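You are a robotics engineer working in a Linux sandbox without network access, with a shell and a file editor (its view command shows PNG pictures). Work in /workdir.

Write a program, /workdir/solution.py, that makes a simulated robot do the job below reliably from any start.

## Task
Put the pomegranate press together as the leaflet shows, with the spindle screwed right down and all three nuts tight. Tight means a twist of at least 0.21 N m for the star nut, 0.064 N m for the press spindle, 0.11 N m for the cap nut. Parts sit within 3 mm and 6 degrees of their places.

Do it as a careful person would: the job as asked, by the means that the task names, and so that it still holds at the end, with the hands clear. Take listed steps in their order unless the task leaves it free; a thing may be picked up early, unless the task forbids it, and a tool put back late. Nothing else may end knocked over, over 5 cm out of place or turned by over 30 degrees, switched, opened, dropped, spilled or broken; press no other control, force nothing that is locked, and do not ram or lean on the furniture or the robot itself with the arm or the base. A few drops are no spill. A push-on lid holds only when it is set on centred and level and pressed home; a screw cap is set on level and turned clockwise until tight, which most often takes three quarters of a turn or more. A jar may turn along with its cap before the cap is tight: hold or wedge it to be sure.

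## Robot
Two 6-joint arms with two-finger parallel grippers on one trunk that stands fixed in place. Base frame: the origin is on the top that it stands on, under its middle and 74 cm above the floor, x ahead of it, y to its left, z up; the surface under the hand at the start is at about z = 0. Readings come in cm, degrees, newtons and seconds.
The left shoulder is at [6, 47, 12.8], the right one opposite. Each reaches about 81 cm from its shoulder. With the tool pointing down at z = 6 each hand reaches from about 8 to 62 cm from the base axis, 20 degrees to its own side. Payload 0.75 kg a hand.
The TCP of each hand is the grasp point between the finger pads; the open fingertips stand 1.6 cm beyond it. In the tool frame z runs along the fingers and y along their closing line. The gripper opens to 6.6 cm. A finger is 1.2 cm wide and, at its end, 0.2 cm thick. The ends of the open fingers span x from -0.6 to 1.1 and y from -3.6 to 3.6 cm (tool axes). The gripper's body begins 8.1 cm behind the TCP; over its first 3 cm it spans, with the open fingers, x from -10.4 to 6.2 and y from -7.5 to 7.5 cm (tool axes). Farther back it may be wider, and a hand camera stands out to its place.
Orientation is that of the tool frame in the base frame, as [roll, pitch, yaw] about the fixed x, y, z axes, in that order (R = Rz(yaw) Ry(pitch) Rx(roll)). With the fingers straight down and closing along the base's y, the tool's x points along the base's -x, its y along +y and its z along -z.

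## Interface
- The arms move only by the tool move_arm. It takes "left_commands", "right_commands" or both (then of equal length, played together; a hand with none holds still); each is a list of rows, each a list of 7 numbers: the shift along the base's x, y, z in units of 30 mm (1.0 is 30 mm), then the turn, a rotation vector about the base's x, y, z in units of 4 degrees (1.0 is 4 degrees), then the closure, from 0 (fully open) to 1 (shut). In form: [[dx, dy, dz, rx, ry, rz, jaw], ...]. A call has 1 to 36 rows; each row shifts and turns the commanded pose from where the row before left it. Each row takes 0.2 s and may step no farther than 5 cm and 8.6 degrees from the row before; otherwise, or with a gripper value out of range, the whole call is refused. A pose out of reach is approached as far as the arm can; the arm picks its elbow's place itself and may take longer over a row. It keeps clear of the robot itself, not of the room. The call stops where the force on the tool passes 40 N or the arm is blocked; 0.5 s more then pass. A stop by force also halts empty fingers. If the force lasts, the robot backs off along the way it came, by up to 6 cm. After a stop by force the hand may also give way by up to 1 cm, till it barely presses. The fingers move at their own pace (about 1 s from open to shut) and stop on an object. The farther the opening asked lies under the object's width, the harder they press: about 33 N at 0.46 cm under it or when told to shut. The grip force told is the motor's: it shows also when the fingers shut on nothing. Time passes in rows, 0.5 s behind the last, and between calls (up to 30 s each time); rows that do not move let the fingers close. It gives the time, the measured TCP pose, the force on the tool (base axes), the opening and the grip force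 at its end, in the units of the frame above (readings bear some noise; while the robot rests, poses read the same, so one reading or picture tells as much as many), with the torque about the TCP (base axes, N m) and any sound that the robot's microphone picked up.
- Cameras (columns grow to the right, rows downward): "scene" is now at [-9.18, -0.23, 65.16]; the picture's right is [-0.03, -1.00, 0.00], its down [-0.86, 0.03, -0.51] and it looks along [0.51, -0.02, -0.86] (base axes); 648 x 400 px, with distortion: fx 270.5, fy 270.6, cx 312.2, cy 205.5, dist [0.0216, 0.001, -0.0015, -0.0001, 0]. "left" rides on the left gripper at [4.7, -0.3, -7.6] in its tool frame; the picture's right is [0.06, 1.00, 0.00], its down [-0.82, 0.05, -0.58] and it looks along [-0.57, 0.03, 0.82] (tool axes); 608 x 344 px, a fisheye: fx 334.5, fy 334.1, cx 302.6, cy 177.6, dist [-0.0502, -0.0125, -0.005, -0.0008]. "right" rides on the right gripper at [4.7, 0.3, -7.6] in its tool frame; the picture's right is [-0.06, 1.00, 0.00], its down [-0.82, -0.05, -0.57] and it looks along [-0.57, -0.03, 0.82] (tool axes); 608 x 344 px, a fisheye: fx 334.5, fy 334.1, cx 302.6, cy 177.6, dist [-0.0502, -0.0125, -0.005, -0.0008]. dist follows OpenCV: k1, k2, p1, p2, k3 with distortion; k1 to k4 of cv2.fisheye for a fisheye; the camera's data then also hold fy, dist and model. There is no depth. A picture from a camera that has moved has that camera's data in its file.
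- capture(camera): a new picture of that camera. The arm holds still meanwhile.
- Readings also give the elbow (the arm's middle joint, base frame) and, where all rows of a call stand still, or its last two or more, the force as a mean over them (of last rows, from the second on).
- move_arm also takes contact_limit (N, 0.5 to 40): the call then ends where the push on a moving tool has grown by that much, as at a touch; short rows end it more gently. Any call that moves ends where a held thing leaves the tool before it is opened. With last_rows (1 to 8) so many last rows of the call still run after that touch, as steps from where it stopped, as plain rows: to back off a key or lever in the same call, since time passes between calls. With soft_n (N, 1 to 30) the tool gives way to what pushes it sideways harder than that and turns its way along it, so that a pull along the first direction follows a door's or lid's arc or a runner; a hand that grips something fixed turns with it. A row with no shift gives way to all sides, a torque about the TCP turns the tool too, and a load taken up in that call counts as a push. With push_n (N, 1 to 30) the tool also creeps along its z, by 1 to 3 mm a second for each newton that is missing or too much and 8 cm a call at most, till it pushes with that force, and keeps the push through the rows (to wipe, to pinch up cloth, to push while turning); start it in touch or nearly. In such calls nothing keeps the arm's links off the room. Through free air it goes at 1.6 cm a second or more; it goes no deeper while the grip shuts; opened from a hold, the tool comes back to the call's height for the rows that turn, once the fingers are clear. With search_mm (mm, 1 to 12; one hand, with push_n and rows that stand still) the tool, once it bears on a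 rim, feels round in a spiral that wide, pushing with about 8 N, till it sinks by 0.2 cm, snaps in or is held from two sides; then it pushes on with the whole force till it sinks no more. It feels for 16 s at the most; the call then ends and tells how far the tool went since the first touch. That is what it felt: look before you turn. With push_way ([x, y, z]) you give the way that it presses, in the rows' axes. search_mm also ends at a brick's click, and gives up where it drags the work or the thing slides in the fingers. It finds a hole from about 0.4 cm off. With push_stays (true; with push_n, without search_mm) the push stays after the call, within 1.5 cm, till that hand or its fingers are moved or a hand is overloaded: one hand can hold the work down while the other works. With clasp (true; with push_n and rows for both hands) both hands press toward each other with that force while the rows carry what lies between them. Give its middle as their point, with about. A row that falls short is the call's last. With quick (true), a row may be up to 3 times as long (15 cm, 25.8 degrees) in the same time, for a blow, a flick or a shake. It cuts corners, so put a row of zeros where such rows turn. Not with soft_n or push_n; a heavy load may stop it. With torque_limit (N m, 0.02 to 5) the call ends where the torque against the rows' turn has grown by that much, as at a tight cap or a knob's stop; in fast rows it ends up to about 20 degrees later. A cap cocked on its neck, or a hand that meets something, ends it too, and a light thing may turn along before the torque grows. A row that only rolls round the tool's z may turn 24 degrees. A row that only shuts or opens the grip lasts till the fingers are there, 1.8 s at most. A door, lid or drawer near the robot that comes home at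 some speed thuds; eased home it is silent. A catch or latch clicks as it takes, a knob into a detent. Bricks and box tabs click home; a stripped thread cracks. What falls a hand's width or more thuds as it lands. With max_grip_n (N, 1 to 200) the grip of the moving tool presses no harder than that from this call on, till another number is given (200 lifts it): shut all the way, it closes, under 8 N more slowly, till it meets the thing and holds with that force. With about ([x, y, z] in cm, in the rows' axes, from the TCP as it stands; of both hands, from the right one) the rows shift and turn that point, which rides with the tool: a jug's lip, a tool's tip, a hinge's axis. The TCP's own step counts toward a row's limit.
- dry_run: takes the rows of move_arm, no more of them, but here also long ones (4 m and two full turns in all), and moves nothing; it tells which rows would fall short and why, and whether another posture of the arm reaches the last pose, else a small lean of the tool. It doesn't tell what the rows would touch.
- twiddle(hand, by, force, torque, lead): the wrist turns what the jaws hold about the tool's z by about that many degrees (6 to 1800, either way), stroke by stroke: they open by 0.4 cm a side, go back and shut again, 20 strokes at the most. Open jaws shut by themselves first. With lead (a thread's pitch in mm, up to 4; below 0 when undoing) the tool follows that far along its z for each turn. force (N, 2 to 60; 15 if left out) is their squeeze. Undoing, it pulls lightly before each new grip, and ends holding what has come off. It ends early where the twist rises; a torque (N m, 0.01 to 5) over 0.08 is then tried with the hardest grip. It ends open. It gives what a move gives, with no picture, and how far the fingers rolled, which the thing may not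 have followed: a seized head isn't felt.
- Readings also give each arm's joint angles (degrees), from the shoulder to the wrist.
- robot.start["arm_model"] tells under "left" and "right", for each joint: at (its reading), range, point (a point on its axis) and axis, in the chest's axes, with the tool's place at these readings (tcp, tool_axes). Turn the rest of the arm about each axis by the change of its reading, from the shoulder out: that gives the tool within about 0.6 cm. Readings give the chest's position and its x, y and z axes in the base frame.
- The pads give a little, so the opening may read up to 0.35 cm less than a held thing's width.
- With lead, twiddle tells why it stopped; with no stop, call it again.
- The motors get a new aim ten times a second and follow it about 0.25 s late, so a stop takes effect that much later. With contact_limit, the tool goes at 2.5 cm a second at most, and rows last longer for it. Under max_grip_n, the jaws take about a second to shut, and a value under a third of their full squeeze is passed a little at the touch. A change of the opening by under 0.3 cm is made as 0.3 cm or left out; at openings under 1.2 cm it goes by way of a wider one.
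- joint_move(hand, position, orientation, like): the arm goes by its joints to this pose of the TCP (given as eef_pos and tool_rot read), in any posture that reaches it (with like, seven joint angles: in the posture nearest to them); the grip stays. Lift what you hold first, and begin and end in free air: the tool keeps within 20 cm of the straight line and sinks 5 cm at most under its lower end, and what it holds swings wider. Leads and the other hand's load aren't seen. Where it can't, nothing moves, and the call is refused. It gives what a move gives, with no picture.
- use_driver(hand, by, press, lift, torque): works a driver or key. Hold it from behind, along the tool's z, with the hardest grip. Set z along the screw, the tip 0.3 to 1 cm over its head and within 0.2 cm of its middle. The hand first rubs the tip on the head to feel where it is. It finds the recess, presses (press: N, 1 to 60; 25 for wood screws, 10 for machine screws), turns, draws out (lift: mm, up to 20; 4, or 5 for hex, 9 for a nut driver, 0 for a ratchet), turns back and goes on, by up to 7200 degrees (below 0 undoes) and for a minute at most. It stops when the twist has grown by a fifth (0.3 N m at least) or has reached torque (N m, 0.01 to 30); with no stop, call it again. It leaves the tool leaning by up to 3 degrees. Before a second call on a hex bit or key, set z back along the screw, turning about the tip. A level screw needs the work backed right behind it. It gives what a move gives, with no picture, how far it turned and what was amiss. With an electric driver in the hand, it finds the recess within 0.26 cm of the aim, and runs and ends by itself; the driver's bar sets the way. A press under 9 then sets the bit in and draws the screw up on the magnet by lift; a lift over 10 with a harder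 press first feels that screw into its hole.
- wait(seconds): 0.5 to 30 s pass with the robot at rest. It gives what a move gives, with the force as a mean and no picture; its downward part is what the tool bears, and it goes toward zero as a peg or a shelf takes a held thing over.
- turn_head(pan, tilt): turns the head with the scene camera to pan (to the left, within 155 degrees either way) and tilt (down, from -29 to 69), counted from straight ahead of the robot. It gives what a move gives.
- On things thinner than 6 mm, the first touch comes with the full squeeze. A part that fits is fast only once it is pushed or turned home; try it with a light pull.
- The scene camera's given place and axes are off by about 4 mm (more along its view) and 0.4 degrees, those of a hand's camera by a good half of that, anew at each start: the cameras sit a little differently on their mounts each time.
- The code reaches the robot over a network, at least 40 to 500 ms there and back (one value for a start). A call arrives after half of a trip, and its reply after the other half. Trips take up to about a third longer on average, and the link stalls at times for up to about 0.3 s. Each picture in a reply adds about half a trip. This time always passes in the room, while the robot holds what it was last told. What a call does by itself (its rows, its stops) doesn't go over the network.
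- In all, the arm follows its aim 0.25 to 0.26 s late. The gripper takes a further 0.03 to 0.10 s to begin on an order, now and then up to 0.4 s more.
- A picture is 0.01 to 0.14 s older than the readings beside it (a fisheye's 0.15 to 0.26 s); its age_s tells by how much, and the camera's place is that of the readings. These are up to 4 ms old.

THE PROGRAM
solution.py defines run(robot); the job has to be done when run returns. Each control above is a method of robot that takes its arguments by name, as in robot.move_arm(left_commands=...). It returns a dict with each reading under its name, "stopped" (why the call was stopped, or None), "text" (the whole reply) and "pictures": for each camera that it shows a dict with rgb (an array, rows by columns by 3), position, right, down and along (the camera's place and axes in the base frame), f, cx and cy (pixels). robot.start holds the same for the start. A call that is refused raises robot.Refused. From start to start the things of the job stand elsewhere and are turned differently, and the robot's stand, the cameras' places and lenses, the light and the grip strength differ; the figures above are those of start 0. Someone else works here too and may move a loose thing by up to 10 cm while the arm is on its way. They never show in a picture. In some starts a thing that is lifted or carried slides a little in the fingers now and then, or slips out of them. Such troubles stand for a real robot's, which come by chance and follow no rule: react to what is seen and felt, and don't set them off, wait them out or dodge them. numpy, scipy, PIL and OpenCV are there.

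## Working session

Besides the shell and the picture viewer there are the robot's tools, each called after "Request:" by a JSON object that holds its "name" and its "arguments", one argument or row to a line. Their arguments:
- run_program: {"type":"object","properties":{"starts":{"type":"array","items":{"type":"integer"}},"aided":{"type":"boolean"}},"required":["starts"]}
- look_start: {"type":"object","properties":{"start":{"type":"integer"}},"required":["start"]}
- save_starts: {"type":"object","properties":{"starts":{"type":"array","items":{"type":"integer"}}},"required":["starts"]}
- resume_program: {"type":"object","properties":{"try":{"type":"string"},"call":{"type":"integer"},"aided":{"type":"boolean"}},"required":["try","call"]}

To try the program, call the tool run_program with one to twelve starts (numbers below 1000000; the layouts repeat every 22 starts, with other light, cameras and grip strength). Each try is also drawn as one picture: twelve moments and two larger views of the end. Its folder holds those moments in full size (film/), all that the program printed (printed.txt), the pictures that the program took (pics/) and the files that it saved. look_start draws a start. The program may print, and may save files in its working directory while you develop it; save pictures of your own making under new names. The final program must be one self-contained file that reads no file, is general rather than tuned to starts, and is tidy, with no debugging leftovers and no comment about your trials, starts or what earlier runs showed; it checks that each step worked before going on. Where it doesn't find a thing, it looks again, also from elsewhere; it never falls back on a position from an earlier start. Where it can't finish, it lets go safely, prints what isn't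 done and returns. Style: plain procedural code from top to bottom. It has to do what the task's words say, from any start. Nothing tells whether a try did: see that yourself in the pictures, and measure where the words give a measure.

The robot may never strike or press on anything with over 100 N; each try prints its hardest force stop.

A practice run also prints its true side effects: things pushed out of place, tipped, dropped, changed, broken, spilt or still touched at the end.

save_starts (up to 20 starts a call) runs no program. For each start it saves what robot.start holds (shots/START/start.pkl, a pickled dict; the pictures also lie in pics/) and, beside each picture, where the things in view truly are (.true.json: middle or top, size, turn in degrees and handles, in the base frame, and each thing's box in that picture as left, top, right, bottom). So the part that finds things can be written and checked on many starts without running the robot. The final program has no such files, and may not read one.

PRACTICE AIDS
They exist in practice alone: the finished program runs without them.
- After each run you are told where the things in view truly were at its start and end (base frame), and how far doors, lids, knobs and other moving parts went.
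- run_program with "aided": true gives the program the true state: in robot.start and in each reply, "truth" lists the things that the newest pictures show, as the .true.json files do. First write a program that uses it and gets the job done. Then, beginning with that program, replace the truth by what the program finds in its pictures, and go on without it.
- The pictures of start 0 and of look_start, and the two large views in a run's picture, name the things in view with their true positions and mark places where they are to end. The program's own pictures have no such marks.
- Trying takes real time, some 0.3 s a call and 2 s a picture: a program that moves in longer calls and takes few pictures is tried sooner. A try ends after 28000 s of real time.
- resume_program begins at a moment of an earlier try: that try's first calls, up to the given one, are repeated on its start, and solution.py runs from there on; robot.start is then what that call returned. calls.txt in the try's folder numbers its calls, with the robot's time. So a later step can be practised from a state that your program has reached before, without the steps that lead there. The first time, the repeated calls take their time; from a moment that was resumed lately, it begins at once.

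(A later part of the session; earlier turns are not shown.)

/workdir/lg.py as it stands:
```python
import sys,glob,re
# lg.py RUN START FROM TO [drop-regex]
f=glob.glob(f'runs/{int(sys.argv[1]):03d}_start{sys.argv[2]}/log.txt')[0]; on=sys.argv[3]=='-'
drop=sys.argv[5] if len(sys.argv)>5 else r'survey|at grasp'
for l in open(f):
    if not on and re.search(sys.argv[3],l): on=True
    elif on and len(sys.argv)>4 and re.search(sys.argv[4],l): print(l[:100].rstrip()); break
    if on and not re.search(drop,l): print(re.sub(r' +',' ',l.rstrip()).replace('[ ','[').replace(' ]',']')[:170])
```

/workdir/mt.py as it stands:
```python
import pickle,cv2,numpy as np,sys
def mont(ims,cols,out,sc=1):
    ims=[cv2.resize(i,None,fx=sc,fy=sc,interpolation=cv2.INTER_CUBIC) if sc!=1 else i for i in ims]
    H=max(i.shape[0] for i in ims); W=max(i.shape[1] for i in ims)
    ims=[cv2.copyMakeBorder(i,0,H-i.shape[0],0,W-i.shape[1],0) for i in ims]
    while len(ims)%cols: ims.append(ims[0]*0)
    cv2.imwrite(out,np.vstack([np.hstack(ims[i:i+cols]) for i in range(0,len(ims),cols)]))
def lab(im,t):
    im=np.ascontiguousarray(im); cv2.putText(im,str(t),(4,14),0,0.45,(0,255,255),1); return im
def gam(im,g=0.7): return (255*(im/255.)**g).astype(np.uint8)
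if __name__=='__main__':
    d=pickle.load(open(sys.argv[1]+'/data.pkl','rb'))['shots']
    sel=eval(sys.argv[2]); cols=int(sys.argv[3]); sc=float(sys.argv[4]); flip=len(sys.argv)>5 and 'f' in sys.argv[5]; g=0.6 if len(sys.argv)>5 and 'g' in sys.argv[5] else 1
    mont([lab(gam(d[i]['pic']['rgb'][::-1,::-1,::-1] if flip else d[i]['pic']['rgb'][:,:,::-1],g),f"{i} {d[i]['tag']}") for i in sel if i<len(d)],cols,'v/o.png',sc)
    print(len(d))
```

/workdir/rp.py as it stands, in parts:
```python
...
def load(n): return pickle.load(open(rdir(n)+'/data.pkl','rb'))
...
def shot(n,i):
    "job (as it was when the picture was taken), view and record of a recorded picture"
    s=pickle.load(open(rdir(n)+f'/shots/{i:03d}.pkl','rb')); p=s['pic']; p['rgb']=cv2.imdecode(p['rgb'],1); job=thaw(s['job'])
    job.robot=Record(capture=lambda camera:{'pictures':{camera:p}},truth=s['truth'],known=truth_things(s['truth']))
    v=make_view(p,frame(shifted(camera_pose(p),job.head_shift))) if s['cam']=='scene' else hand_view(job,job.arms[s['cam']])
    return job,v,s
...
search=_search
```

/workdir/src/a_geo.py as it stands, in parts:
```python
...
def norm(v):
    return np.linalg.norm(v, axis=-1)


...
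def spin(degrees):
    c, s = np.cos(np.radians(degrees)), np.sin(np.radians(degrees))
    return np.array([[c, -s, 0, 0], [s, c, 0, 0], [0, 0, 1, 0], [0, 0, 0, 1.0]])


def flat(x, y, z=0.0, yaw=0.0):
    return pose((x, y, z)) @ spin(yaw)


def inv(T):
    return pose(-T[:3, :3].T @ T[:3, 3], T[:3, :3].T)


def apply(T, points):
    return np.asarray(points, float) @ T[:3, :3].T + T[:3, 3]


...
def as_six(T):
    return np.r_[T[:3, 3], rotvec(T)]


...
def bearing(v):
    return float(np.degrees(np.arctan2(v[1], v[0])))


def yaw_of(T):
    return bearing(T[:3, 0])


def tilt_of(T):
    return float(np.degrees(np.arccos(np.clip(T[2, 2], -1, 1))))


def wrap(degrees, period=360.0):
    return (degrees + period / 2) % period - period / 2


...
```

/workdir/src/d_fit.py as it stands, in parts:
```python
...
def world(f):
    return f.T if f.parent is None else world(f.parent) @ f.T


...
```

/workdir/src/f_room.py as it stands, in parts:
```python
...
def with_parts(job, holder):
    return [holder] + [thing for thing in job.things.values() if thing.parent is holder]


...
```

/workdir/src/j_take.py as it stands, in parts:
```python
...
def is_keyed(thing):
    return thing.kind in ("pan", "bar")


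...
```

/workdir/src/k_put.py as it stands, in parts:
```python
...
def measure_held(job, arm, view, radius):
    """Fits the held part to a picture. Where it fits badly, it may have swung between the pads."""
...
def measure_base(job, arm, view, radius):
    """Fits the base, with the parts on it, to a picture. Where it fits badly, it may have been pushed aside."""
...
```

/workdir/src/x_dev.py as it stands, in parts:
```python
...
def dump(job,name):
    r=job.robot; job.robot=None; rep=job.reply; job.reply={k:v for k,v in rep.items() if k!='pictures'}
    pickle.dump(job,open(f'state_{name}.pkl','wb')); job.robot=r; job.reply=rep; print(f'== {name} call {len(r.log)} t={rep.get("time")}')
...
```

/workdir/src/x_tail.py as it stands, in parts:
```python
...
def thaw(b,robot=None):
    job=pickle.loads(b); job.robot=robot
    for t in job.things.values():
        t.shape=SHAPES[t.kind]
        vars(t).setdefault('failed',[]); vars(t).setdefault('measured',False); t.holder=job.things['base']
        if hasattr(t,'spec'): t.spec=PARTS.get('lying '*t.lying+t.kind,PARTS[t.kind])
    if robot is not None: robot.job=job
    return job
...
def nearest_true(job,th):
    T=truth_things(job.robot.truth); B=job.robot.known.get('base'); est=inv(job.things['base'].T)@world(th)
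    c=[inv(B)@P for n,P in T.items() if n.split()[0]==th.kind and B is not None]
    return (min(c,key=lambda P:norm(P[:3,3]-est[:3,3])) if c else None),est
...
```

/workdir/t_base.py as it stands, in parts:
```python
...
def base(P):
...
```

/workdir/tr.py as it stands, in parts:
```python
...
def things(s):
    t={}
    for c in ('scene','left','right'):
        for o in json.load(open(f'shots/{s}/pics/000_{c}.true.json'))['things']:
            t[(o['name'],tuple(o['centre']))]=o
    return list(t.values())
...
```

```bash
cd /workdir && cat z8.py; python z8.py 2>&1 | tail -30; python lg.py 23 88 '== pan' '== plunger' 'survey|at grasp|look'
```

```text
exec(open('rp.py').read())
import re
for run,st in [(21,s) for s in (66,68,70,73,75,76,81,83)]+[(20,s) for s in (2,4,10,17)]:
    for l in open(f'runs/{run:03d}_start{st}/log.txt'):
        m=re.match(r'== (tube 2) call \d+ shot (\d+)',l)
        if m:
            K={}
            for i in range(int(m[2])-3,int(m[2])+1):
                T=truth_things(pickle.load(open(rdir((run,st))+f'/shots/{i:03d}.pkl','rb'))['truth'])
                if 'base' in T: K.update({n:(inv(T['base'])@X)[:2,3] for n,X in T.items()})
            print(st,*[f"{n} {K[n]-(CUP_RING if n in('cup','catcher') else (0,0))}" for n in ('cup','catcher','pan','disc','basket','plunger') if n in K])
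66 cup [0. 0.] catcher [-0.1  0.1] pan [0.   0.08] disc [0.  0.1] basket [-0.1  0.1] plunger [-0.2  0.2]
68 cup [-0.02 -0.02] catcher [-0.05 -0.16] pan [-0.04 -0.02] disc [-0.07 -0.16] basket [-0.07 -0.16] plunger [-0.21 -0.13]
70 cup [ 0.06 -0.  ] catcher [-0.04  0.09] pan [ 0.01 -0.12] disc [ 0.03 -0.09] basket [ 0.13 -0.09] plunger [0.12 0.01]
73 cup [ 0.   -0.05] catcher [ 0.   -0.05] pan [-0.07  0.09] disc [-0.09  0.12] basket [-0.1   0.22] plunger [-0.12  0.32]
75 cup [-0.02  0.04] catcher [-0.01 -0.06] pan [0.01 0.  ] disc [ 0.08 -0.05] basket [0.06 0.05] plunger [0.05 0.15]
76 cup [-0.05  0.06] catcher [-0.18  0.01] pan [-0.21  0.06] disc [-0.14 -0.  ] basket [-0.14 -0.  ] plunger [-0.1   0.09]
81 cup [-0.04 -0.02] catcher [-0.14 -0.05] pan [-0.02  0.02] disc [-0.01 -0.04] basket [-0.11 -0.08] plunger [-0.2  -0.12]
83 cup [ 0.  -0.1] catcher [ 0.  -0.1] pan [ 0.   -0.02] disc [-0.1 -0.1] basket [-0.1 -0.1] plunger [-0.1 -0.2]
17 cup [-0.13  0.09] catcher [-0.12  0.19] pan [-0.03  0.09] disc [-0.1   0.02] basket [-0.09  0.12] plunger [-0.19  0.13]
== pan call 206 shot 47 t=570.6
 grasp 2.4
 gap 5.36 20.4
 line up 0.39 0.41 [0.39 -0.01 1.29 0.86 -0.03 0.02]
 est-true (mid) [0.06 0.03 0.01] tilt 0.6 1.0 yaw
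 down 0.18 0.13 0.23 [0.03 -0.05] [-2.0, -0.9, 0.9]
 down -0.3 0 0.02 [0.08 -0.07] [4.5, 6.8, 1.7]
 centred [-0.03 -0.1 -0.03 -0.67 0.63 -0.03] [0.6, 0.7, 2.2]
 seated 0.43@-0.04 0.34@-0.03 0.17@0.55 [-0.01 0.01] | true [-0.08 0.1 6.6] tilt 0 yaw 4 base [30.7 -10.1 -88.]
== disc call 235 shot 53 t=634.8
 grasp 2.99
 gap 0.34 21.0
 line up 0.45 0.39 [0.38 0.05 0.51 -0.04 0.12 0.92]
 est-true (mid) [0.07 -0.12 0.12] tilt 0.5 0.0 yaw
 down 0.53 0.13 0.55 [0.05 -0.12] [-2.3, -2.0, -0.6]
 down -0.3 0 0.17 [0.06 -0.3] [4.3, 6.7, 0.5]
 centred [0.05 -0.21 -0.19 0.13 0.26 -0.15] [-4.9, -7.1, 3.7]
 seated 0.49@0.12 0.38@0.16 0.18@0.73 [-0.05 0.03] | true [-0.07 0.2 6.65] tilt 0 yaw -171 base [30.7 -10.1 -88.]
== basket call 272 shot 59 t=709.8
 grasp -9
 handover left 1.99 (1.6, array([14.5, -1.5]))
 gap 1.43 20.4
 gap 1.47 20.5
 line up 0.4 0.42 [0.3 -0. 0.44 0.13 -0.84 0.01]
 est-true (mid) [0.18 -0.21 -0.02] tilt 0.7 1.0 yaw
 down 3.63 0.13 3.44 [0.04 0.01] [-1.9, -4.2, -0.8]
 down 2.03 0 1.63 [0.08 -0.12] [5.2, 7.9, 1.2]
 down 0.43 0 0.24 [0. -0.02] [2.6, 4.6, 0.0]
 down -0.3 0 -0.04 [0.04 -0.08] [1.7, 1.4, 14.2]
 centred [0.01 -0.07 -0.02 0.22 0.06 -0.01] [-2.9, -2.8, 0.6]
 seated 0.22@-0.19 0.16@0.24 0.13@1.67 [0.03 0.09] | true [-0.17 0.31 7.8] tilt 0 yaw -94 base [30.7 -10.1 -88.]
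== plunger call 332 shot 69 t=854.2
```

```bash
cd /workdir && cat z6.py z5.py; cat build.py; cat both.sh; cat ghost.py
```

```text
exec(open('rp.py').read())
import re,time
R=[]
for run,st in eval(sys.argv[1]):
    for l in open(f'runs/{run:03d}_start{st}/log.txt'):
        m=re.match(r'== (.+) call \d+ shot (\d+)',l)
        if m and m[1] in ('catcher','basket','plunger','disc','cup'):
            res=[]
            for mode in range(3):
                job,v,s=shot((run,st),int(m[2])-1); th=job.things[m[1]]; arm=job.arms['right']; base=job.things['base']
                if arm.load is not th: break
                measure_held(job,arm,v,.25)
                parts=with_parts(job,base); use=[parts,[p for p in parts if p.kind in('base','pan')],[base]][mode]
                base.prior=base.T=flat(*base.T[:2,3],0,yaw_of(base.T)); base.sigma=np.array([.25,.25,.12,.25,.25,.5])
                mm=search(v,base,use,[th]+[p for p in parts if not any(p is u for u in use)],.25)
                P,est=nearest_true(job,th); mid=(0,0,th.shape.corners[:,2].max()/2)
                if P is None: break
                e=apply(est,mid)-apply(P,mid); H=inv(base.T)@arm.hand.T
                res.append(np.r_[e@H[:3,:3]*(1,1,-1),mm])
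            if len(res)==3: R.append((m[1],run,st,np.array(res)))
pickle.dump(R,open(sys.argv[2],'wb'))
exec(open('rp.py').read())
import re,time
for st in eval(sys.argv[1]):
    for l in open(f'runs/021_start{st}/log.txt'):
        m=re.match(r'== (.+) call \d+ shot (\d+)',l)
        if m and m[1] in STEPS:
            job,v,s=shot((21,st),int(m[2])); th=job.things[m[1]]; th.parent=None; th.T=th.T; job.things[m[1]].lying=False; th.spec=PARTS[th.kind]; th.seat=th.spec.seats[th.number]; th.parent=job.things['base']
            t=time.time(); print(st,m[1],end=''); measure_seated(job,job.arms['right'],th)
import sys,re,glob
def body(final):
    out=[]
    for f in sorted(glob.glob('/workdir/src/[a-w]_*.py')):
        s=open(f).read()
        s=re.sub(r'^from [a-z]_\w+ import \*\n','',s,flags=re.M)
        if 'a_geo' not in f: s=re.sub(r'^from scipy.*\n','',s,flags=re.M)
        if final: s=re.sub(r'^.*#DBG\n','',s,flags=re.M)
        out.append(s.strip('\n'))
    return '\n\n\n'.join(out)+'\n'
if __name__=='__main__':
    if sys.argv[1]=='final': s=body(True)
    else: s=body(False)+'\n'+open('/workdir/src/x_tail.py').read()+'\n'+(open(sys.argv[1]).read() if sys.argv[1]!='dev' else '')
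    open('/workdir/solution.py','w').write(s); compile(s,'solution.py','exec')
(OMP_NUM_THREADS=1 python $1 'range(0,11)' $2 > v/a.txt 2>&1 & OMP_NUM_THREADS=1 python $1 'range(11,22)' $2 > v/b.txt 2>&1; wait); cat v/a.txt v/b.txt
import sys,time,io,contextlib,traceback
exec(open('rp.py').read())
import t4
def upd(arm): arm.hand.T=hand_pose(arm)
ROWS=[0]
def follow(job,arm,path,free=True,**o): arm.q=np.array(path[-1]); upd(arm); ROWS[0]+=len(path)+8; return True
def set_gap(job,arm,gap,force=200): arm.jaw=1-gap/6.6; arm.gap=gap if gap else 3.0; ROWS[0]+=10
def relax(job,arm): ROWS[0]+=5
def regain_aim(job,arm): pass
def roll(job,arm,d,rate=23,**o): arm.q[5]+=d; upd(arm); return 'torque_limit' not in o
def hand_view(job,arm): ROWS[0]+=10
def look_past_load(*a): pass
def measure_held(*a): return .5
def measure_base(*a): return .5
def close_on(job,arm,thing,spec,force): arm.jaw=1; arm.gap=spec.width; ROWS[0]+=10
def follow_base(*a): return .5
def measure_loose(*a): ROWS[0]+=10
def measure_seated(job,arm,thing,*a): return .5,flat(*thing.seat,yaw_of(thing.T))
def calibrate_mount(*a): pass
def calibrate_arm(job,arm,*a): arm.calibrated=True
def tighten(*a): return 1
SP=pickle.load(open('v/spindles.pkl','rb'))
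for k in (12,16): SP[k]=SP[k]@pose((0,0,4.1))@pose(R=rot((180,0,0)))@pose((0,0,-4.1))
def look_round(job): [park(job,a) for a in job.arms.values()]
def truly(*a): return ''
def debug_truth(*a): pass
def mark(*a): pass
for k in eval(sys.argv[1]) if __name__=='__main__' else []:
    job=thaw(open(f'v/job{k}.pkl','rb').read()); T=t4.truth_all(k); sh=(T['base']-job.things['base'].T)[:3,3]*(1,1,0); job.reply={h+n:[0,0,0] for h in ('left','right') for n in('_force','_ft_torque','_finger_force')}; job.reply['stopped']=None
    for n,th in job.things.items():
        if n=='spindle':
            th.T=shifted(SP[k],-sh); th.seen=True
        if not th.seen:
            c=[X for m,X in T.items() if m.split()[0]==th.kind]; o=job.things['star 1'].T
            th.T=shifted(flat(*max(c,key=lambda X:norm((X-o)[:3,3]))[:2,3]),-sh); th.seen=True
    map_clutter(job,t4.views(k)[0])
    job.arms['right'].calibrated=True; out=[]; ROWS[0]=0; t0=time.time()
    for a in job.arms.values(): a.aim_known=True
    for n in STEPS:
        th=job.cur=job.things[n]; f=io.StringIO(); err=''
        with contextlib.redirect_stdout(f):
            st=frozen(job)
            try: fit_part(job,th)
            except Trouble as e:
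                open(f'v/g{k}_{n}.pkl','wb').write(st); open(f'v/g{k}_{n}_end.pkl','wb').write(frozen(job))
                err=f'!!{e} [{traceback.extract_tb(e.__traceback__)[-2].name}]'; th.T=flat(*th.spec.seats[th.number]); th.parent=job.things['base']; th.done=True
                for a in job.arms.values(): a.load=None; a.q=motor_angles(a,tool_pose((27,54*np.sign(SHOULDER[a.side][1]),27),0)); upd(a)
        L=f.getvalue().split('\n'); g=[l.split()[1] for l in L if l.startswith('  grasp')]; h=[l.split()[1][0]+l.split()[2]+l.split()[3][:4] for l in L if l.startswith('  handover')]
        if h or err or min(map(float,g+['9']))<1: out.append(f"{n} {' '.join(g+h)} {err}")
        if 'dragged' in f.getvalue(): out.append('DRAG')
    print(k,round(time.time()-t0),ROWS[0]//5,out,flush=True)
```

```bash
cd /workdir && cat > z9.py <<'E'
exec(open('rp.py').read())
import re,time
R=[]
for run,st in eval(sys.argv[1]):
    for l in open(f'runs/{run:03d}_start{st}/log.txt'):
        m=re.match(r'== (.+) call \d+ shot (\d+)',l)
        if m and m[1] in ('catcher','basket','plunger','disc','cup'):
            res=[]
            for mode in range(3):
                job,v,s=shot((run,st),int(m[2])-1); th=job.things[m[1]]; arm=job.arms['right']; base=job.things['base']
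                if arm.load is not th: break
                measure_held(job,arm,v,.25)
                parts=with_parts(job,base); use=[parts,parts,[base]][mode]
                if mode==1:
                    for p in parts[1:]: p.prior=p.T; p.sigma=np.array([.15,.15,.05,0,0,1.0*(p.kind=='pan')])
                base.prior=base.T=flat(*base.T[:2,3],0,yaw_of(base.T)); base.sigma=np.array([.25,.25,.12,.25,.25,.5])
                mm=search(v,base,use,[th]+[p for p in parts if not any(p is u for u in use)],.25)
                P,est=nearest_true(job,th); mid=(0,0,th.shape.corners[:,2].max()/2)
                if P is None: break
                e=apply(est,mid)-apply(P,mid); H=inv(base.T)@arm.hand.T; az=bearing(H[:3,1])+90
                eh=apply(spin(-az),e); tl=apply(spin(-az),est[:3,2])
                res.append(np.r_[e,eh[:2],mm,az,tilt_of(H),np.degrees(tl[:2]),tilt_of(P),as_six(base.T)[2:5]])
            if len(res)==3: R.append((m[1],run,st,np.array(res)))
pickle.dump(R,open(sys.argv[2],'wb'))
E
export OMP_NUM_THREADS=1
(python z9.py '[(23,s) for s in (88,89,93,95,97,100,101,103,106,98)]' v/a.pkl & python z9.py '[(21,s) for s in (66,68,70,73,75,76,81,83)]' v/b.pkl; wait)
cat > z10.py <<'E'
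import pickle,numpy as np
np.set_printoptions(precision=2,suppress=True,linewidth=200)
R=pickle.load(open('v/a.pkl','rb'))+pickle.load(open('v/b.pkl','rb'))
for n in ('cup','catcher','disc','basket','plunger'):
    A=np.array([r[3] for r in R if r[0]==n])
    for m in range(A.shape[1]):
        a=A[:,m]; print(n,m,len(a),'err',np.percentile(np.hypot(a[:,0],a[:,1]),[50,90]),'base mean',a[:,:3].mean(0),'sd',a[:,:3].std(0),'hand mean',a[:,3:5].mean(0),'sd',a[:,3:5].std(0))
for r in R:
    if r[0]=='plunger': print(r[1],r[2],r[3][1])
E
python z10.py
```

```text
cup 0 18 err [0.15 0.22] base mean [0.01 0.04 0.16] sd [0.09 0.12 0.11] hand mean [ 0.1  -0.02] sd [0.09 0.07]
cup 1 18 err [0.15 0.22] base mean [0.01 0.04 0.16] sd [0.09 0.12 0.11] hand mean [ 0.1  -0.02] sd [0.09 0.07]
cup 2 18 err [0.15 0.22] base mean [0.01 0.04 0.16] sd [0.09 0.12 0.11] hand mean [ 0.1  -0.02] sd [0.09 0.07]
catcher 0 18 err [0.08 0.14] base mean [ 0.02 -0.    0.1 ] sd [0.07 0.05 0.05] hand mean [ 0.02 -0.03] sd [0.06 0.05]
catcher 1 18 err [0.09 0.14] base mean [ 0.04 -0.    0.1 ] sd [0.06 0.06 0.06] hand mean [ 0.03 -0.02] sd [0.07 0.06]
catcher 2 18 err [0.1  0.17] base mean [ 0.05 -0.03  0.11] sd [0.08 0.06 0.06] hand mean [-0.   -0.02] sd [0.09 0.07]
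disc 0 18 err [0.07 0.15] base mean [ 0.   -0.01 -0.02] sd [0.09 0.05 0.02] hand mean [ 0.05 -0.01] sd [0.05 0.08]
disc 1 18 err [0.06 0.13] base mean [-0.01 -0.01 -0.  ] sd [0.08 0.05 0.02] hand mean [ 0.02 -0.02] sd [0.05 0.07]
disc 2 18 err [0.06 0.16] base mean [-0.01 -0.    0.01] sd [0.08 0.06 0.04] hand mean [ 0.02 -0.02] sd [0.05 0.08]
basket 0 18 err [0.12 0.21] base mean [ 0.03 -0.02  0.16] sd [0.12 0.12 0.22] hand mean [ 0.08 -0.05] sd [0.11 0.09]
basket 1 18 err [0.12 0.2 ] base mean [ 0.04 -0.01  0.16] sd [0.11 0.11 0.23] hand mean [ 0.06 -0.05] sd [0.11 0.08]
basket 2 18 err [0.07 0.26] base mean [0.01 0.02 0.17] sd [0.1  0.11 0.25] hand mean [ 0.06 -0.04] sd [0.1 0.1]
plunger 0 18 err [0.15 0.29] base mean [0.01 0.05 0.09] sd [0.12 0.16 0.15] hand mean [ 0.13 -0.05] sd [0.11 0.1 ]
plunger 1 18 err [0.12 0.24] base mean [0.01 0.05 0.09] sd [0.09 0.15 0.14] hand mean [ 0.11 -0.04] sd [0.11 0.07]
plunger 2 18 err [0.1  0.23] base mean [-0.01  0.04  0.09] sd [0.08 0.14 0.15] hand mean [ 0.08 -0.04] sd [0.12 0.08]
23 88 [  0.14  -0.14   0.06   0.14  -0.14   0.52  -0.02 179.37   0.57   0.11   1.    -0.06   0.11   0.13]
23 89 [ -0.01  -0.01   0.06   0.01   0.01   0.48 194.7  179.48   0.49  -0.48   1.    -0.    -0.17   0.08]
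23 93 [ -0.14   0.17   0.05   0.22   0.04   0.44 119.35 179.62  -2.4   -0.04   1.     0.01  -0.06   0.  ]
23 95 [  0.07   0.01   0.59   0.05   0.05   0.45 -29.76 154.83   1.02  -0.34   5.     0.01  -0.02  -0.08]
23 97 [ -0.1    0.41   0.02   0.41  -0.12   0.55 120.38 177.72  -1.62   0.18   1.     0.     0.22  -0.15]
23 100 [  0.24   0.08  -0.02   0.26   0.01   0.47  15.62 179.19  -3.07   0.69   1.     0.02   0.07  -0.12]
23 101 [ -0.07   0.14   0.12   0.1   -0.11   0.5  164.7  179.73   0.6   -0.27   1.    -0.01  -0.09  -0.01]
23 103 [ -0.02   0.09   0.12   0.07   0.06   0.52  60.07 178.72  -0.69  -0.34   2.    -0.03  -0.02   0.09]
23 106 [  0.01  -0.09   0.07   0.07  -0.06   0.46 -45.71 161.85   0.04  -0.11   2.    -0.02  -0.04  -0.04]
23 98 [ -0.06   0.06   0.12  -0.08  -0.02   0.57 -60.46 159.37  -0.08  -0.23   0.     0.01  -0.2   -0.16]
21 66 [  0.03   0.12   0.01   0.09  -0.08   0.57 119.23 178.85  -2.88   1.32   2.     0.03   0.19   0.29]
21 68 [  0.01   0.05   0.04  -0.02  -0.04   0.48 193.97 178.55  -0.29   0.08   2.     0.07   0.27  -0.05]
21 70 [ -0.02  -0.04   0.08   0.02  -0.04   0.43 -59.48 149.56   0.01   0.33   1.    -0.     0.05  -0.02]
21 73 [ -0.05  -0.22   0.     0.13  -0.19   0.41 -45.87 161.17   1.    -0.48   1.     0.06  -0.11  -0.23]
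21 75 [ -0.02   0.03   0.     0.03   0.     0.61 119.5  178.93  -0.93   0.62   2.    -0.02   0.29  -0.15]
21 76 [  0.06  -0.16   0.3    0.16  -0.07   0.29 -45.25 160.85   0.37  -0.14   2.    -0.08   0.04  -0.1 ]
21 81 [  0.07   0.23   0.01   0.23  -0.07   0.53  90.2  179.25  -3.05   0.34   2.    -0.03   0.11   0.2 ]
21 83 [ -0.02   0.11   0.06   0.09   0.07   0.59  59.81 179.61   0.33  -0.06   1.     0.02   0.38  -0.01]
```

```bash
cd /workdir && cat > z9.py <<'E'
exec(open('rp.py').read())
import re,time
R=[]
def held_fit(job,arm,view,radius,sig):
    hold=arm.load.parent; hold.prior=hold.T; hold.sigma=np.array(sig); m=search(view,hold,[arm.load],[],radius); hold.sigma=np.zeros(6); return m
for run,st in eval(sys.argv[1]):
    for l in open(f'runs/{run:03d}_start{st}/log.txt'):
        m=re.match(r'== (.+) call \d+ shot (\d+)',l)
        if m and m[1] in ('catcher','basket','plunger','disc','cup'):
            res=[]
            j0,v0,s0=shot((run,st),int(m[2])-2); a0=j0.arms['right']
            job,v,s=shot((run,st),int(m[2])-1); th=job.things[m[1]]; arm=job.arms['right']; base=job.things['base']
            if arm.load is not th or a0.load is None: continue
            H0=a0.load.parent.T.copy(); holds=[H0,th.parent.T.copy()]
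            measure_held(job,arm,v,.25); holds.append(th.parent.T.copy())
            for sig in ([.2,.05,.2,.5,.7,3],[.1,.05,.1,.5,.3,3]):
                a0.load.parent.T=H0; held_fit(j0,a0,v0,.7,sig); holds.append(a0.load.parent.T.copy())
            parts=with_parts(job,base)
            for p in parts[1:]: p.prior=p.T; p.sigma=np.array([.15,.15,.05,0,0,1.0*(p.kind=='pan')])
            base.prior=base.T=flat(*base.T[:2,3],0,yaw_of(base.T)); base.sigma=np.array([.25,.25,.12,.25,.25,.5])
            mm=search(v,base,parts,[th],.25)
            for Hd in holds:
                th.parent.T=Hd
                P,est=nearest_true(job,th); mid=(0,0,th.shape.corners[:,2].max()/2)
                if P is None: break
                e=apply(est,mid)-apply(P,mid); H=inv(base.T)@arm.hand.T; az=bearing(H[:3,1])+90
                eh=apply(spin(-az),e); tl=apply(spin(-az),est[:3,2])
                res.append(np.r_[e,eh[:2],mm,az,tilt_of(H),np.degrees(tl[:2]),tilt_of(P),as_six(inv(H0)@Hd)])
            if len(res)==5: R.append((m[1],run,st,np.array(res)))
pickle.dump(R,open(sys.argv[2],'wb'))
E
export OMP_NUM_THREADS=1
(python z9.py '[(23,s) for s in (88,89,93,95,97,100,101,103,106,98)]' v/a.pkl & python z9.py '[(21,s) for s in (66,68,70,73,75,76,81,83)]' v/b.pkl; wait)
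sed -i 's/r\[3\]\[1\]/r[3][1,[3,4,2,7,8,9,10,11,12,13,14,15]]/' z10.py; python z10.py; python - <<'E'
import pickle
t=pickle.load(open('/workdir/runs/023_start88/shots/000.pkl','rb'))['truth']
for o in t: print(o['name'],o['size'])
E
```

```text
cup 0 18 err [0.15 0.24] base mean [0.02 0.02 0.18] sd [0.09 0.15 0.12] hand mean [ 0.13 -0.02] sd [0.09 0.07]
cup 1 18 err [0.14 0.21] base mean [0.01 0.04 0.16] sd [0.09 0.12 0.11] hand mean [ 0.1  -0.02] sd [0.09 0.07]
cup 2 18 err [0.15 0.22] base mean [0.01 0.04 0.16] sd [0.09 0.12 0.11] hand mean [ 0.1  -0.02] sd [0.09 0.07]
cup 3 18 err [0.14 0.22] base mean [0.01 0.04 0.16] sd [0.09 0.12 0.11] hand mean [ 0.1  -0.02] sd [0.09 0.07]
cup 4 18 err [0.15 0.22] base mean [0.02 0.03 0.16] sd [0.09 0.13 0.11] hand mean [ 0.12 -0.02] sd [0.09 0.07]
catcher 0 18 err [0.09 0.15] base mean [ 0.05 -0.01  0.04] sd [0.06 0.07 0.05] hand mean [-0.01 -0.02] sd [0.09 0.06]
catcher 1 18 err [0.09 0.14] base mean [ 0.04 -0.    0.1 ] sd [0.07 0.06 0.06] hand mean [ 0.03 -0.02] sd [0.08 0.06]
catcher 2 18 err [0.09 0.14] base mean [ 0.04 -0.    0.1 ] sd [0.06 0.06 0.06] hand mean [ 0.03 -0.02] sd [0.07 0.06]
catcher 3 18 err [0.09 0.14] base mean [ 0.05 -0.    0.08] sd [0.07 0.06 0.06] hand mean [ 0.02 -0.02] sd [0.08 0.06]
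catcher 4 18 err [0.1  0.14] base mean [ 0.05 -0.    0.07] sd [0.07 0.06 0.05] hand mean [ 0.01 -0.02] sd [0.08 0.06]
disc 0 18 err [0.07 0.14] base mean [-0.01 -0.03  0.01] sd [0.08 0.06 0.04] hand mean [ 0.03 -0.03] sd [0.06 0.07]
disc 1 18 err [0.07 0.13] base mean [-0.   -0.02  0.01] sd [0.07 0.05 0.03] hand mean [ 0.03 -0.02] sd [0.05 0.07]
disc 2 18 err [0.06 0.13] base mean [-0.01 -0.01 -0.  ] sd [0.08 0.05 0.02] hand mean [ 0.02 -0.02] sd [0.05 0.07]
disc 3 18 err [0.07 0.13] base mean [-0.01 -0.02  0.01] sd [0.07 0.05 0.03] hand mean [ 0.03 -0.02] sd [0.05 0.07]
disc 4 18 err [0.06 0.13] base mean [-0.01 -0.02  0.  ] sd [0.07 0.05 0.03] hand mean [ 0.02 -0.02] sd [0.05 0.07]
basket 0 18 err [0.12 0.27] base mean [ 0.01 -0.01  0.16] sd [0.14 0.08 0.39] hand mean [-0.01  0.02] sd [0.15 0.06]
basket 1 18 err [0.12 0.21] base mean [ 0.04 -0.02  0.14] sd [0.1  0.12 0.26] hand mean [ 0.06 -0.05] sd [0.11 0.1 ]
basket 2 18 err [0.12 0.2 ] base mean [ 0.04 -0.01  0.16] sd [0.11 0.11 0.23] hand mean [ 0.06 -0.05] sd [0.11 0.08]
basket 3 18 err [0.1  0.16] base mean [ 0.03 -0.01  0.1 ] sd [0.08 0.08 0.21] hand mean [ 0.04 -0.02] sd [0.09 0.06]
basket 4 18 err [0.09 0.16] base mean [ 0.03 -0.02  0.14] sd [0.08 0.07 0.33] hand mean [ 0.04 -0.02] sd [0.09 0.06]
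plunger 0 18 err [0.09 0.19] base mean [-0.01  0.01  0.1 ] sd [0.07 0.09 0.26] hand mean [ 0.06 -0.03] sd [0.07 0.07]
plunger 1 18 err [0.1  0.19] base mean [-0.    0.02  0.1 ] sd [0.06 0.1  0.17] hand mean [ 0.07 -0.03] sd [0.06 0.07]
plunger 2 18 err [0.12 0.24] base mean [0.01 0.05 0.09] sd [0.09 0.15 0.14] hand mean [ 0.11 -0.04] sd [0.11 0.07]
plunger 3 18 err [0.07 0.18] base mean [-0.01  0.02  0.12] sd [0.05 0.1  0.26] hand mean [ 0.06 -0.03] sd [0.07 0.07]
plunger 4 18 err [0.08 0.17] base mean [-0.01  0.01  0.09] sd [0.05 0.09 0.25] hand mean [ 0.04 -0.03] sd [0.06 0.07]
23 88 [  0.13  -0.14   0.05 179.37   0.52   0.17   1.     0.    -0.    -0.06   0.13  -0.84]
23 89 [  0.01   0.01   0.05 179.48   0.35  -0.59   1.     0.03   0.    -0.06   0.06  -0.85]
23 93 [  0.1    0.03   0.04 179.62   0.1   -0.13   1.     0.08   0.    -0.08   0.06  -0.4 ]
23 95 [  0.14   0.04   0.75 154.83   0.38  -0.3    5.     0.16  -0.     0.27   0.23   4.81]
23 97 [  0.21  -0.06   0.05 177.72   0.     0.13   1.     0.03   0.01  -0.03  -0.25   2.35]
23 100 [  0.13   0.04  -0.01 179.19   0.24  -0.28   1.     0.03   0.    -0.01   0.29  -0.76]
23 101 [  0.1   -0.11   0.12 179.73   0.44  -0.27   1.    -0.04  -0.01  -0.01   0.07  -0.42]
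23 103 [  0.01   0.05   0.07 178.72  -0.05   0.12   2.    -0.03   0.    -0.02   0.1   -0.67]
23 106 [  0.07  -0.06   0.06 161.85  -0.03  -0.06   2.     0.05   0.    -0.07   0.12  -2.05]
23 98 [ -0.07  -0.02   0.12 159.37   0.01  -0.15   0.    -0.05   0.     0.06   0.23   0.8 ]
21 66 [  0.03  -0.04   0.05 178.85  -0.63   0.26   2.    -0.02   0.    -0.05   0.17  -0.28]
21 68 [ -0.01  -0.04   0.04 178.55  -0.38   0.08   2.     0.02   0.    -0.04  -0.    -0.53]
21 70 [  0.02  -0.04   0.08 149.56   0.1    0.32   1.     0.06  -0.01   0.36   0.14   0.39]
21 73 [  0.09  -0.17  -0.02 161.17   0.79  -0.27   1.     0.1   -0.01  -0.09  -0.    -1.29]
21 75 [  0.04   0.01   0.05 178.93  -0.18   0.39   2.     0.01   0.    -0.04  -0.04  -0.55]
21 76 [  0.06  -0.08   0.23 160.85   0.05  -0.21   2.    -0.01  -0.01  -0.16  -0.03  -0.53]
21 81 [  0.09  -0.     0.07 179.25   0.11  -0.21   2.     0.    -0.01  -0.02   0.03  -0.64]
21 83 [  0.08   0.08   0.04 179.61   0.11  -0.05   1.     0.08  -0.    -0.04  -0.03  -0.42]
press base [18.0, 17.2, 19.0]
juice cup [4.8, 4.8, 4.0]
seed catcher [5.4, 5.4, 2.0]
juice pan [16.4, 12.5, 1.6]
drain disc [5.5, 5.5, 1.2]
press basket [6.3, 6.1, 5.5]
press plunger [5.4, 5.4, 5.8]
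spacer tube [1.6, 1.6, 9.1]
spacer tube [1.6, 1.6, 9.1]
crossbar [16.4, 3.2, 1.8]
washer [1.6, 1.6, 0.2]
washer [1.6, 1.6, 0.2]
hand grip [5.7, 5.7, 1.2]
star nut [3.1, 3.1, 1.8]
star nut [3.1, 3.1, 1.8]
press spindle [2.6, 2.6, 8.2]
```

```bash
cd /workdir && cat > lu0.py <<'E'
# index of line-up picture pairs
exec(open('rp.py').read())
import os
I=[]
for d in sorted(glob.glob('runs/02[0-9]_start*')):
    run,st=int(d[5:8]),int(d.split('start')[1]); prev=None
    for f in sorted(glob.glob(d+'/shots/*.pkl')):
        s=pickle.load(open(f,'rb')); i=int(f[-7:-4])
        if s['job'] is None or s['cam']!='right' or not s['truth']: continue
        job=thaw(s['job']); arm=job.arms['right']; th=arm.load
        if th is None: prev=None; continue
        P=inv(job.things['base'].T)@world(th); h=P[2,3]-th.spec.entry
        if prev is not None and norm(P[:2,3]-th.seat[:2])<.7 and .1<h<1.1: I.append((run,st,th.name,prev,i)); prev=None
        elif prev is None and 1.0<h<2.8 and norm(P[:2,3]-th.seat[:2])<1.5: prev=i
pickle.dump(I,open('v/lineups.pkl','wb'))
import collections; print(collections.Counter(i[2] for i in I))
E
python lu0.py
cat > lu1.py <<'E'
exec(open('rp.py').read())
exec(open(sys.argv[1]).read())
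half=int(sys.argv[2]); R=[]
for run,st,name,i0,i1 in [i for i in pickle.load(open('v/lineups.pkl','rb')) if i[2].split()[0] in KINDS][half::2]:
    res=[]
    for mode in MODES:
        j0,v0,s0=shot((run,st),i0); job,v,s=shot((run,st),i1); arm=job.arms['right']; th=arm.load; base=job.things['base']
        H0=j0.arms['right'].load.parent.T.copy()
        info=mode(j0,v0,job,v)
        P,est=nearest_true(job,th); mid=(0,0,th.shape.corners[:,2].max()/2)
        if P is None or 'base' not in job.robot.known: break
        c=apply(P,mid) ; e=apply(est,mid)-c; H=inv(base.T)@arm.hand.T; az=bearing(H[:3,1])+90
        eh=apply(spin(-az),e); tl=apply(spin(-az),est[:3,2])
        res.append(np.r_[e,eh[:2],az,tilt_of(H),np.degrees(tl[:2]),tilt_of(P),wrap(yaw_of(est)-yaw_of(P),180)*is_keyed(th),info])
    if len(res)==len(MODES): R.append((th.kind,run,st,i1,np.array(res)))
pickle.dump(R,open(f'v/lu{half}.pkl','wb'))
E
cat > lu2.py <<'E'
import pickle,numpy as np,sys
np.set_printoptions(precision=2,suppress=True,linewidth=200)
R=pickle.load(open('v/lu0.pkl','rb'))+pickle.load(open('v/lu1.pkl','rb'))
for n in 'cup catcher pan disc basket plunger tube bar washer star spindle grip cap'.split():
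    A=np.array([r[4] for r in R if r[0]==n])
    for m in range(A.shape[1] if len(A) else 0):
        a=A[:,m]; print(f'{n:8s}',m,len(a),'err',np.percentile(np.hypot(a[:,0],a[:,1]),[50,90,100]),'base',np.median(a[:,:3],0),'hand',np.median(a[:,3:5],0),'sd',a[:,3:5].std(0),'info',np.median(a[:,11:],0))
if len(sys.argv)>1:
  for r in sorted(R,key=lambda r:r[:3]):
    a=r[4][int(sys.argv[1])]
    if np.hypot(*a[:2])>float(sys.argv[2]): print(*r[:4],a[2:])
E
cat > lu.sh <<'E'
export OMP_NUM_THREADS=1
(python lu1.py $1 0 & python lu1.py $1 1; wait); python lu2.py $2 $3
E
cat > m1.py <<'E'
KINDS='cup catcher pan disc basket plunger tube bar washer star spindle grip cap'.split()
def cur(j0,v0,job,v):
    arm=job.arms['right']; h=measure_held(job,arm,v,.25); b=measure_base(job,arm,v,.25) if arm.load.kind!='pan' else 0
    return h,b
MODES=[cur]
E
time sh lu.sh m1.py 0 0.22
```

```text
Counter({'spindle': 31, 'pan': 28, 'cup': 24, 'catcher': 23, 'disc': 21, 'washer 1': 21, 'basket': 20, 'plunger': 19, 'tube 1': 19, 'tube 2': 18, 'bar': 18, 'washer 2': 18, 'star 2': 16, 'star 1': 11, 'grip': 7, 'cap': 4})
cup      0 24 err [0.15 0.21 0.27] base [0.   0.08 0.17] hand [ 0.14 -0.03] sd [0.09 0.06] info [0.37 0.44]
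catcher  0 23 err [0.08 0.13 0.18] base [ 0.03 -0.01  0.09] hand [ 0.01 -0.03] sd [0.06 0.06] info [0.42 0.43]
pan      0 28 err [0.13 0.75 1.74] base [ 0.04  0.01 -0.  ] hand [-0.01  0.03] sd [0.41 0.12] info [0.37 0.  ]
disc     0 21 err [0.07 0.17 0.73] base [ 0.02 -0.   -0.03] hand [ 0.03 -0.01] sd [0.17 0.08] info [0.45 0.42]
basket   0 20 err [0.12 0.21 0.5 ] base [ 0.02 -0.01  0.13] hand [ 0.06 -0.05] sd [0.11 0.09] info [0.46 0.43]
plunger  0 19 err [0.14 0.28 0.43] base [0.   0.04 0.05] hand [ 0.1  -0.06] sd [0.11 0.09] info [0.39 0.43]
tube     0 37 err [0.12 0.22 0.28] base [0.03 0.01 0.  ] hand [-0.01 -0.02] sd [0.11 0.09] info [0.38 0.48]
bar      0 18 err [0.27 0.51 0.58] base [ 0.05  0.01 -0.02] hand [-0.14 -0.02] sd [0.27 0.1 ] info [0.57 0.48]
washer   0 39 err [0.1  0.21 0.26] base [ 0.03 -0.02 -0.07] hand [-0.03 -0.03] sd [0.1  0.07] info [0.38 0.42]
star     0 27 err [0.1  0.17 0.23] base [0.02 0.02 0.04] hand [ 0.03 -0.01] sd [0.07 0.09] info [0.47 0.39]
spindle  0 31 err [1.23 1.54 1.91] base [ 0.   -0.18 -0.05] hand [-0.04  0.73] sd [0.64 0.67] info [0.26 0.24]
grip     0 7 err [0.17 0.22 0.25] base [0.15 0.   0.11] hand [ 0.1  -0.06] sd [0.14 0.07] info [0.39 0.42]
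cap      0 3 err [0.06 0.09 0.1 ] base [ 0.06 -0.01  0.02] hand [-0.01 -0.06] sd [0.02 0.05] info [0.35 0.31]
bar 21 70 77 [ -0.    -0.19  -0.21  -0.91 178.8   -0.08  -0.07   1.     0.68   0.55   0.45]
bar 21 81 89 [ -0.05  -0.31   0.21  -0.2  179.23   0.05   0.28   0.     2.21   0.52   0.42]
bar 23 88 86 [ -0.11   0.36  -0.02   0.03 179.6   -0.1   -0.08   0.    -3.02   0.57   0.46]
bar 23 88 89 [ -0.1    0.38   0.04   0.18 175.32   0.2    0.1    0.    -2.83   0.57   0.46]
bar 23 93 82 [  0.01  -0.46   0.01   0.06 179.    -0.16  -0.24   0.     2.19   0.5    0.45]
bar 23 95 92 [ -0.03  -0.58  -0.06 180.21 176.36   0.05  -0.22   0.    -2.09   0.59   0.58]
bar 23 95 101 [ -0.07  -0.41  -0.09 179.95 178.86   0.2   -0.1    0.    -1.37   0.59   0.54]
bar 23 95 90 [ -0.01  -0.55  -0.13 180.28 178.71  -0.2    0.33   0.    -2.01   0.57   0.54]
bar 23 95 99 [ -0.06  -0.48  -0.05 179.91 179.26  -0.1   -0.09   0.    -1.19   0.58   0.55]
bar 23 101 94 [ -0.02  -0.17   0.2    0.14 179.52  -0.33   0.2    0.     1.11   0.61   0.48]
basket 21 66 53 [  0.15   0.13  -0.2  -28.83 179.02  -0.25   0.12   0.     0.     0.47   0.37]
basket 21 76 57 [  1.03   0.4   -0.29  -1.36 178.89  -2.22  -0.81   3.     0.     0.24   0.34]
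cup 21 66 16 [  0.46   0.27  -0.03  60.36 179.33  -0.26   0.04   2.     0.     0.32   0.48]
cup 23 103 16 [  0.27   0.19  -0.15  75.74 178.47   0.01   0.03   1.     0.     0.33   0.43]
disc 23 89 54 [ -0.04   0.18  -0.18 224.8  179.69  -0.53  -0.12   1.     0.     0.42   0.45]
disc 23 104 60 [ -0.88  -0.73   0.07 225.21 176.91   0.08   0.38  19.     0.     0.24   0.42]
grip 21 83 149 [  0.19   0.25  -0.06  14.62 172.7   -6.37  -0.01   7.     0.     0.25   0.49]
pan 20 4 40 [  0.05   0.79  -0.15   1.08 178.87   0.1   -0.58   0.     1.93   0.37   0.  ]
pan 20 4 42 [  0.     0.71  -0.2    2.64 178.05  -0.21   0.22   1.     2.19   0.38   0.  ]
pan 20 17 44 [  0.1    0.73  -0.21 178.27 175.84   1.04   0.24   1.     1.62   0.43   0.  ]
pan 20 17 46 [ -0.     1.74  -0.13 178.14 174.03   0.06   0.13   1.    -0.12   0.43   0.  ]
pan 23 89 42 [  0.11  -0.22  -0.06 118.07 160.72  -0.3    0.69   1.     0.83   0.31   0.  ]
pan 23 104 41 [ -0.14  -0.29   0.41 238.54 162.25  -0.18  -0.08   3.    -0.01   0.27   0.  ]
pan 23 106 43 [  0.08  -0.29   0.04 -57.44 160.28  -0.48   0.09   0.     0.92   0.33   0.  ]
pan 23 109 29 [  1.     0.31   0.08  57.02 162.04   1.75  -1.26   5.     3.02   0.14   0.  ]
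plunger 21 73 59 [ -0.01   0.16  -0.16 -45.75 161.18   0.98  -0.42   1.     0.     0.4    0.39]
plunger 21 81 67 [ -0.02   0.23  -0.13  89.91 179.27  -3.     0.31   2.    -0.     0.36   0.43]
plunger 23 88 68 [ -0.02   0.18  -0.21  -0.52 179.31   0.63  -0.34   1.    -0.     0.41   0.4 ]
plunger 23 93 64 [  0.04   0.24   0.15 119.73 179.28  -2.61   0.22   1.     0.     0.42   0.41]
plunger 23 97 49 [  0.05   0.4   -0.14 120.22 177.63  -1.53   0.22   1.     0.     0.35   0.51]
spindle 23 89 125 [ -0.13   1.5   -0.1   84.77 112.94  -1.04   0.96   1.     0.     0.3    0.32]
spindle 23 89 150 [  0.     0.07   1.53 163.99 134.75  -0.14   0.02   5.    -0.     0.26   0.24]
spindle 23 89 159 [ -0.1   -0.11   1.26 161.7  132.49  -0.01  -0.07   2.    -0.     0.25   0.28]
spindle 23 89 163 [ -0.02  -0.02   1.53 163.46 133.94   0.74  -0.08   3.    -0.     0.26   0.23]
spindle 23 89 172 [ -0.04  -0.08   1.32 163.47 134.62   0.03   0.03   3.    -0.     0.28   0.24]
spindle 23 89 181 [  0.05  -0.02   1.25 161.65 134.86  -1.23   0.03   1.    -0.     0.29   0.22]
spindle 23 89 185 [  0.01  -0.06   1.46 163.66 137.55   0.91  -0.01   3.    -0.     0.27   0.22]
spindle 23 89 127 [  0.04   1.83  -0.3   84.35 112.34  -0.55   0.6    1.     0.     0.28   0.25]
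spindle 23 89 152 [ -0.05   0.08   1.53 164.35 132.58  -0.42  -0.01   8.    -0.     0.26   0.24]
spindle 23 89 161 [ -0.02  -0.06   1.27 162.54 133.1    0.23  -0.01   3.    -0.     0.25   0.25]
spindle 23 89 170 [ -0.05  -0.1    1.31 162.55 133.24  -0.43   0.05   2.    -0.     0.24   0.23]
spindle 23 89 174 [ -0.1   -0.05   1.53 164.49 136.26   0.32  -0.18   2.    -0.     0.27   0.21]
spindle 23 89 183 [ -0.01   0.01   1.37 162.73 134.24   0.78   0.18   6.    -0.     0.22   0.22]
spindle 23 89 188 [ -0.05  -0.11   1.04 160.52 137.49   0.08   0.04   7.    -0.     0.27   0.22]
spindle 23 93 149 [  0.    -0.62   0.41 -64.21 123.23  -1.09  -0.27   2.     0.     0.25   0.24]
spindle 23 93 153 [ -0.09  -0.98   0.75 -62.28 125.29   0.64   0.03   5.     0.     0.26   0.25]
spindle 23 93 162 [ -0.05  -0.78   0.73 -62.86 123.96  -0.66  -0.23   1.     0.     0.25   0.23]
spindle 23 93 151 [ -0.1   -0.79   0.66 -62.07 122.2    1.42   0.31   6.     0.     0.25   0.27]
spindle 23 93 160 [ -0.07  -0.99   0.54 -63.24 123.41  -0.92  -0.23   2.     0.     0.26   0.3 ]
spindle 23 93 164 [ -0.01  -0.79   0.73 -63.71 125.77  -0.45   0.1    1.     0.     0.26   0.24]
spindle 23 100 141 [ -1.97   0.43   0.47 269.65 125.93  -0.47  -0.4    4.    -0.     0.16   0.19]
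spindle 23 101 175 [ -1.86   0.26  -0.02 255.16 139.8   -0.43  -0.26  14.     0.     0.26   0.31]
spindle 23 101 140 [ -1.58   1.54  -0.05 265.41 124.5   -0.58   0.35 179.     0.     0.21   0.26]
spindle 23 103 141 [ -0.08  -0.15   1.9   -8.28 136.2   -1.16   0.05   2.     0.     0.32   0.19]
star 23 98 112 [  0.01   0.2   -0.12 -89.6  179.16  -0.05  -0.31   0.    -0.     0.52   0.38]
tube 21 76 69 [  0.    -0.22  -0.02 209.89 179.57   0.13  -0.04   1.    -0.     0.32   0.37]
tube 23 89 72 [ -0.17  -0.05   0.26 105.74 179.68   0.08   0.22   0.    -0.     0.36   0.44]
tube 23 95 82 [ -0.16   0.02  -0.28  58.88 179.78  -0.18   0.02   1.    -0.     0.42   0.46]
tube 23 100 82 [ -0.07  -0.25  -0.   149.59 179.     0.29   0.3    1.    -0.     0.42   0.52]
tube 23 101 84 [ -0.01  -0.22   0.06  30.01 179.49   0.09   0.65   0.    -0.     0.36   0.47]
washer 21 81 95 [ -0.11  -0.15  -0.17 -14.96 160.09   0.16   0.12   0.     0.     0.29   0.4 ]
washer 21 81 101 [ -0.04   0.2    0.09 119.08 179.62   0.3    0.26   1.     0.     0.34   0.41]
washer 23 88 96 [ -0.05   0.26  -0.02  32.12 179.77  -0.13   0.38   1.    -0.     0.44   0.47]
washer 23 106 103 [ -0.24  -0.22  -0.07 210.41 179.15   0.49  -0.01   1.     0.     0.43   0.44]
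real	0m41.134s
user	1m11.451s
sys	0m0.579s
```

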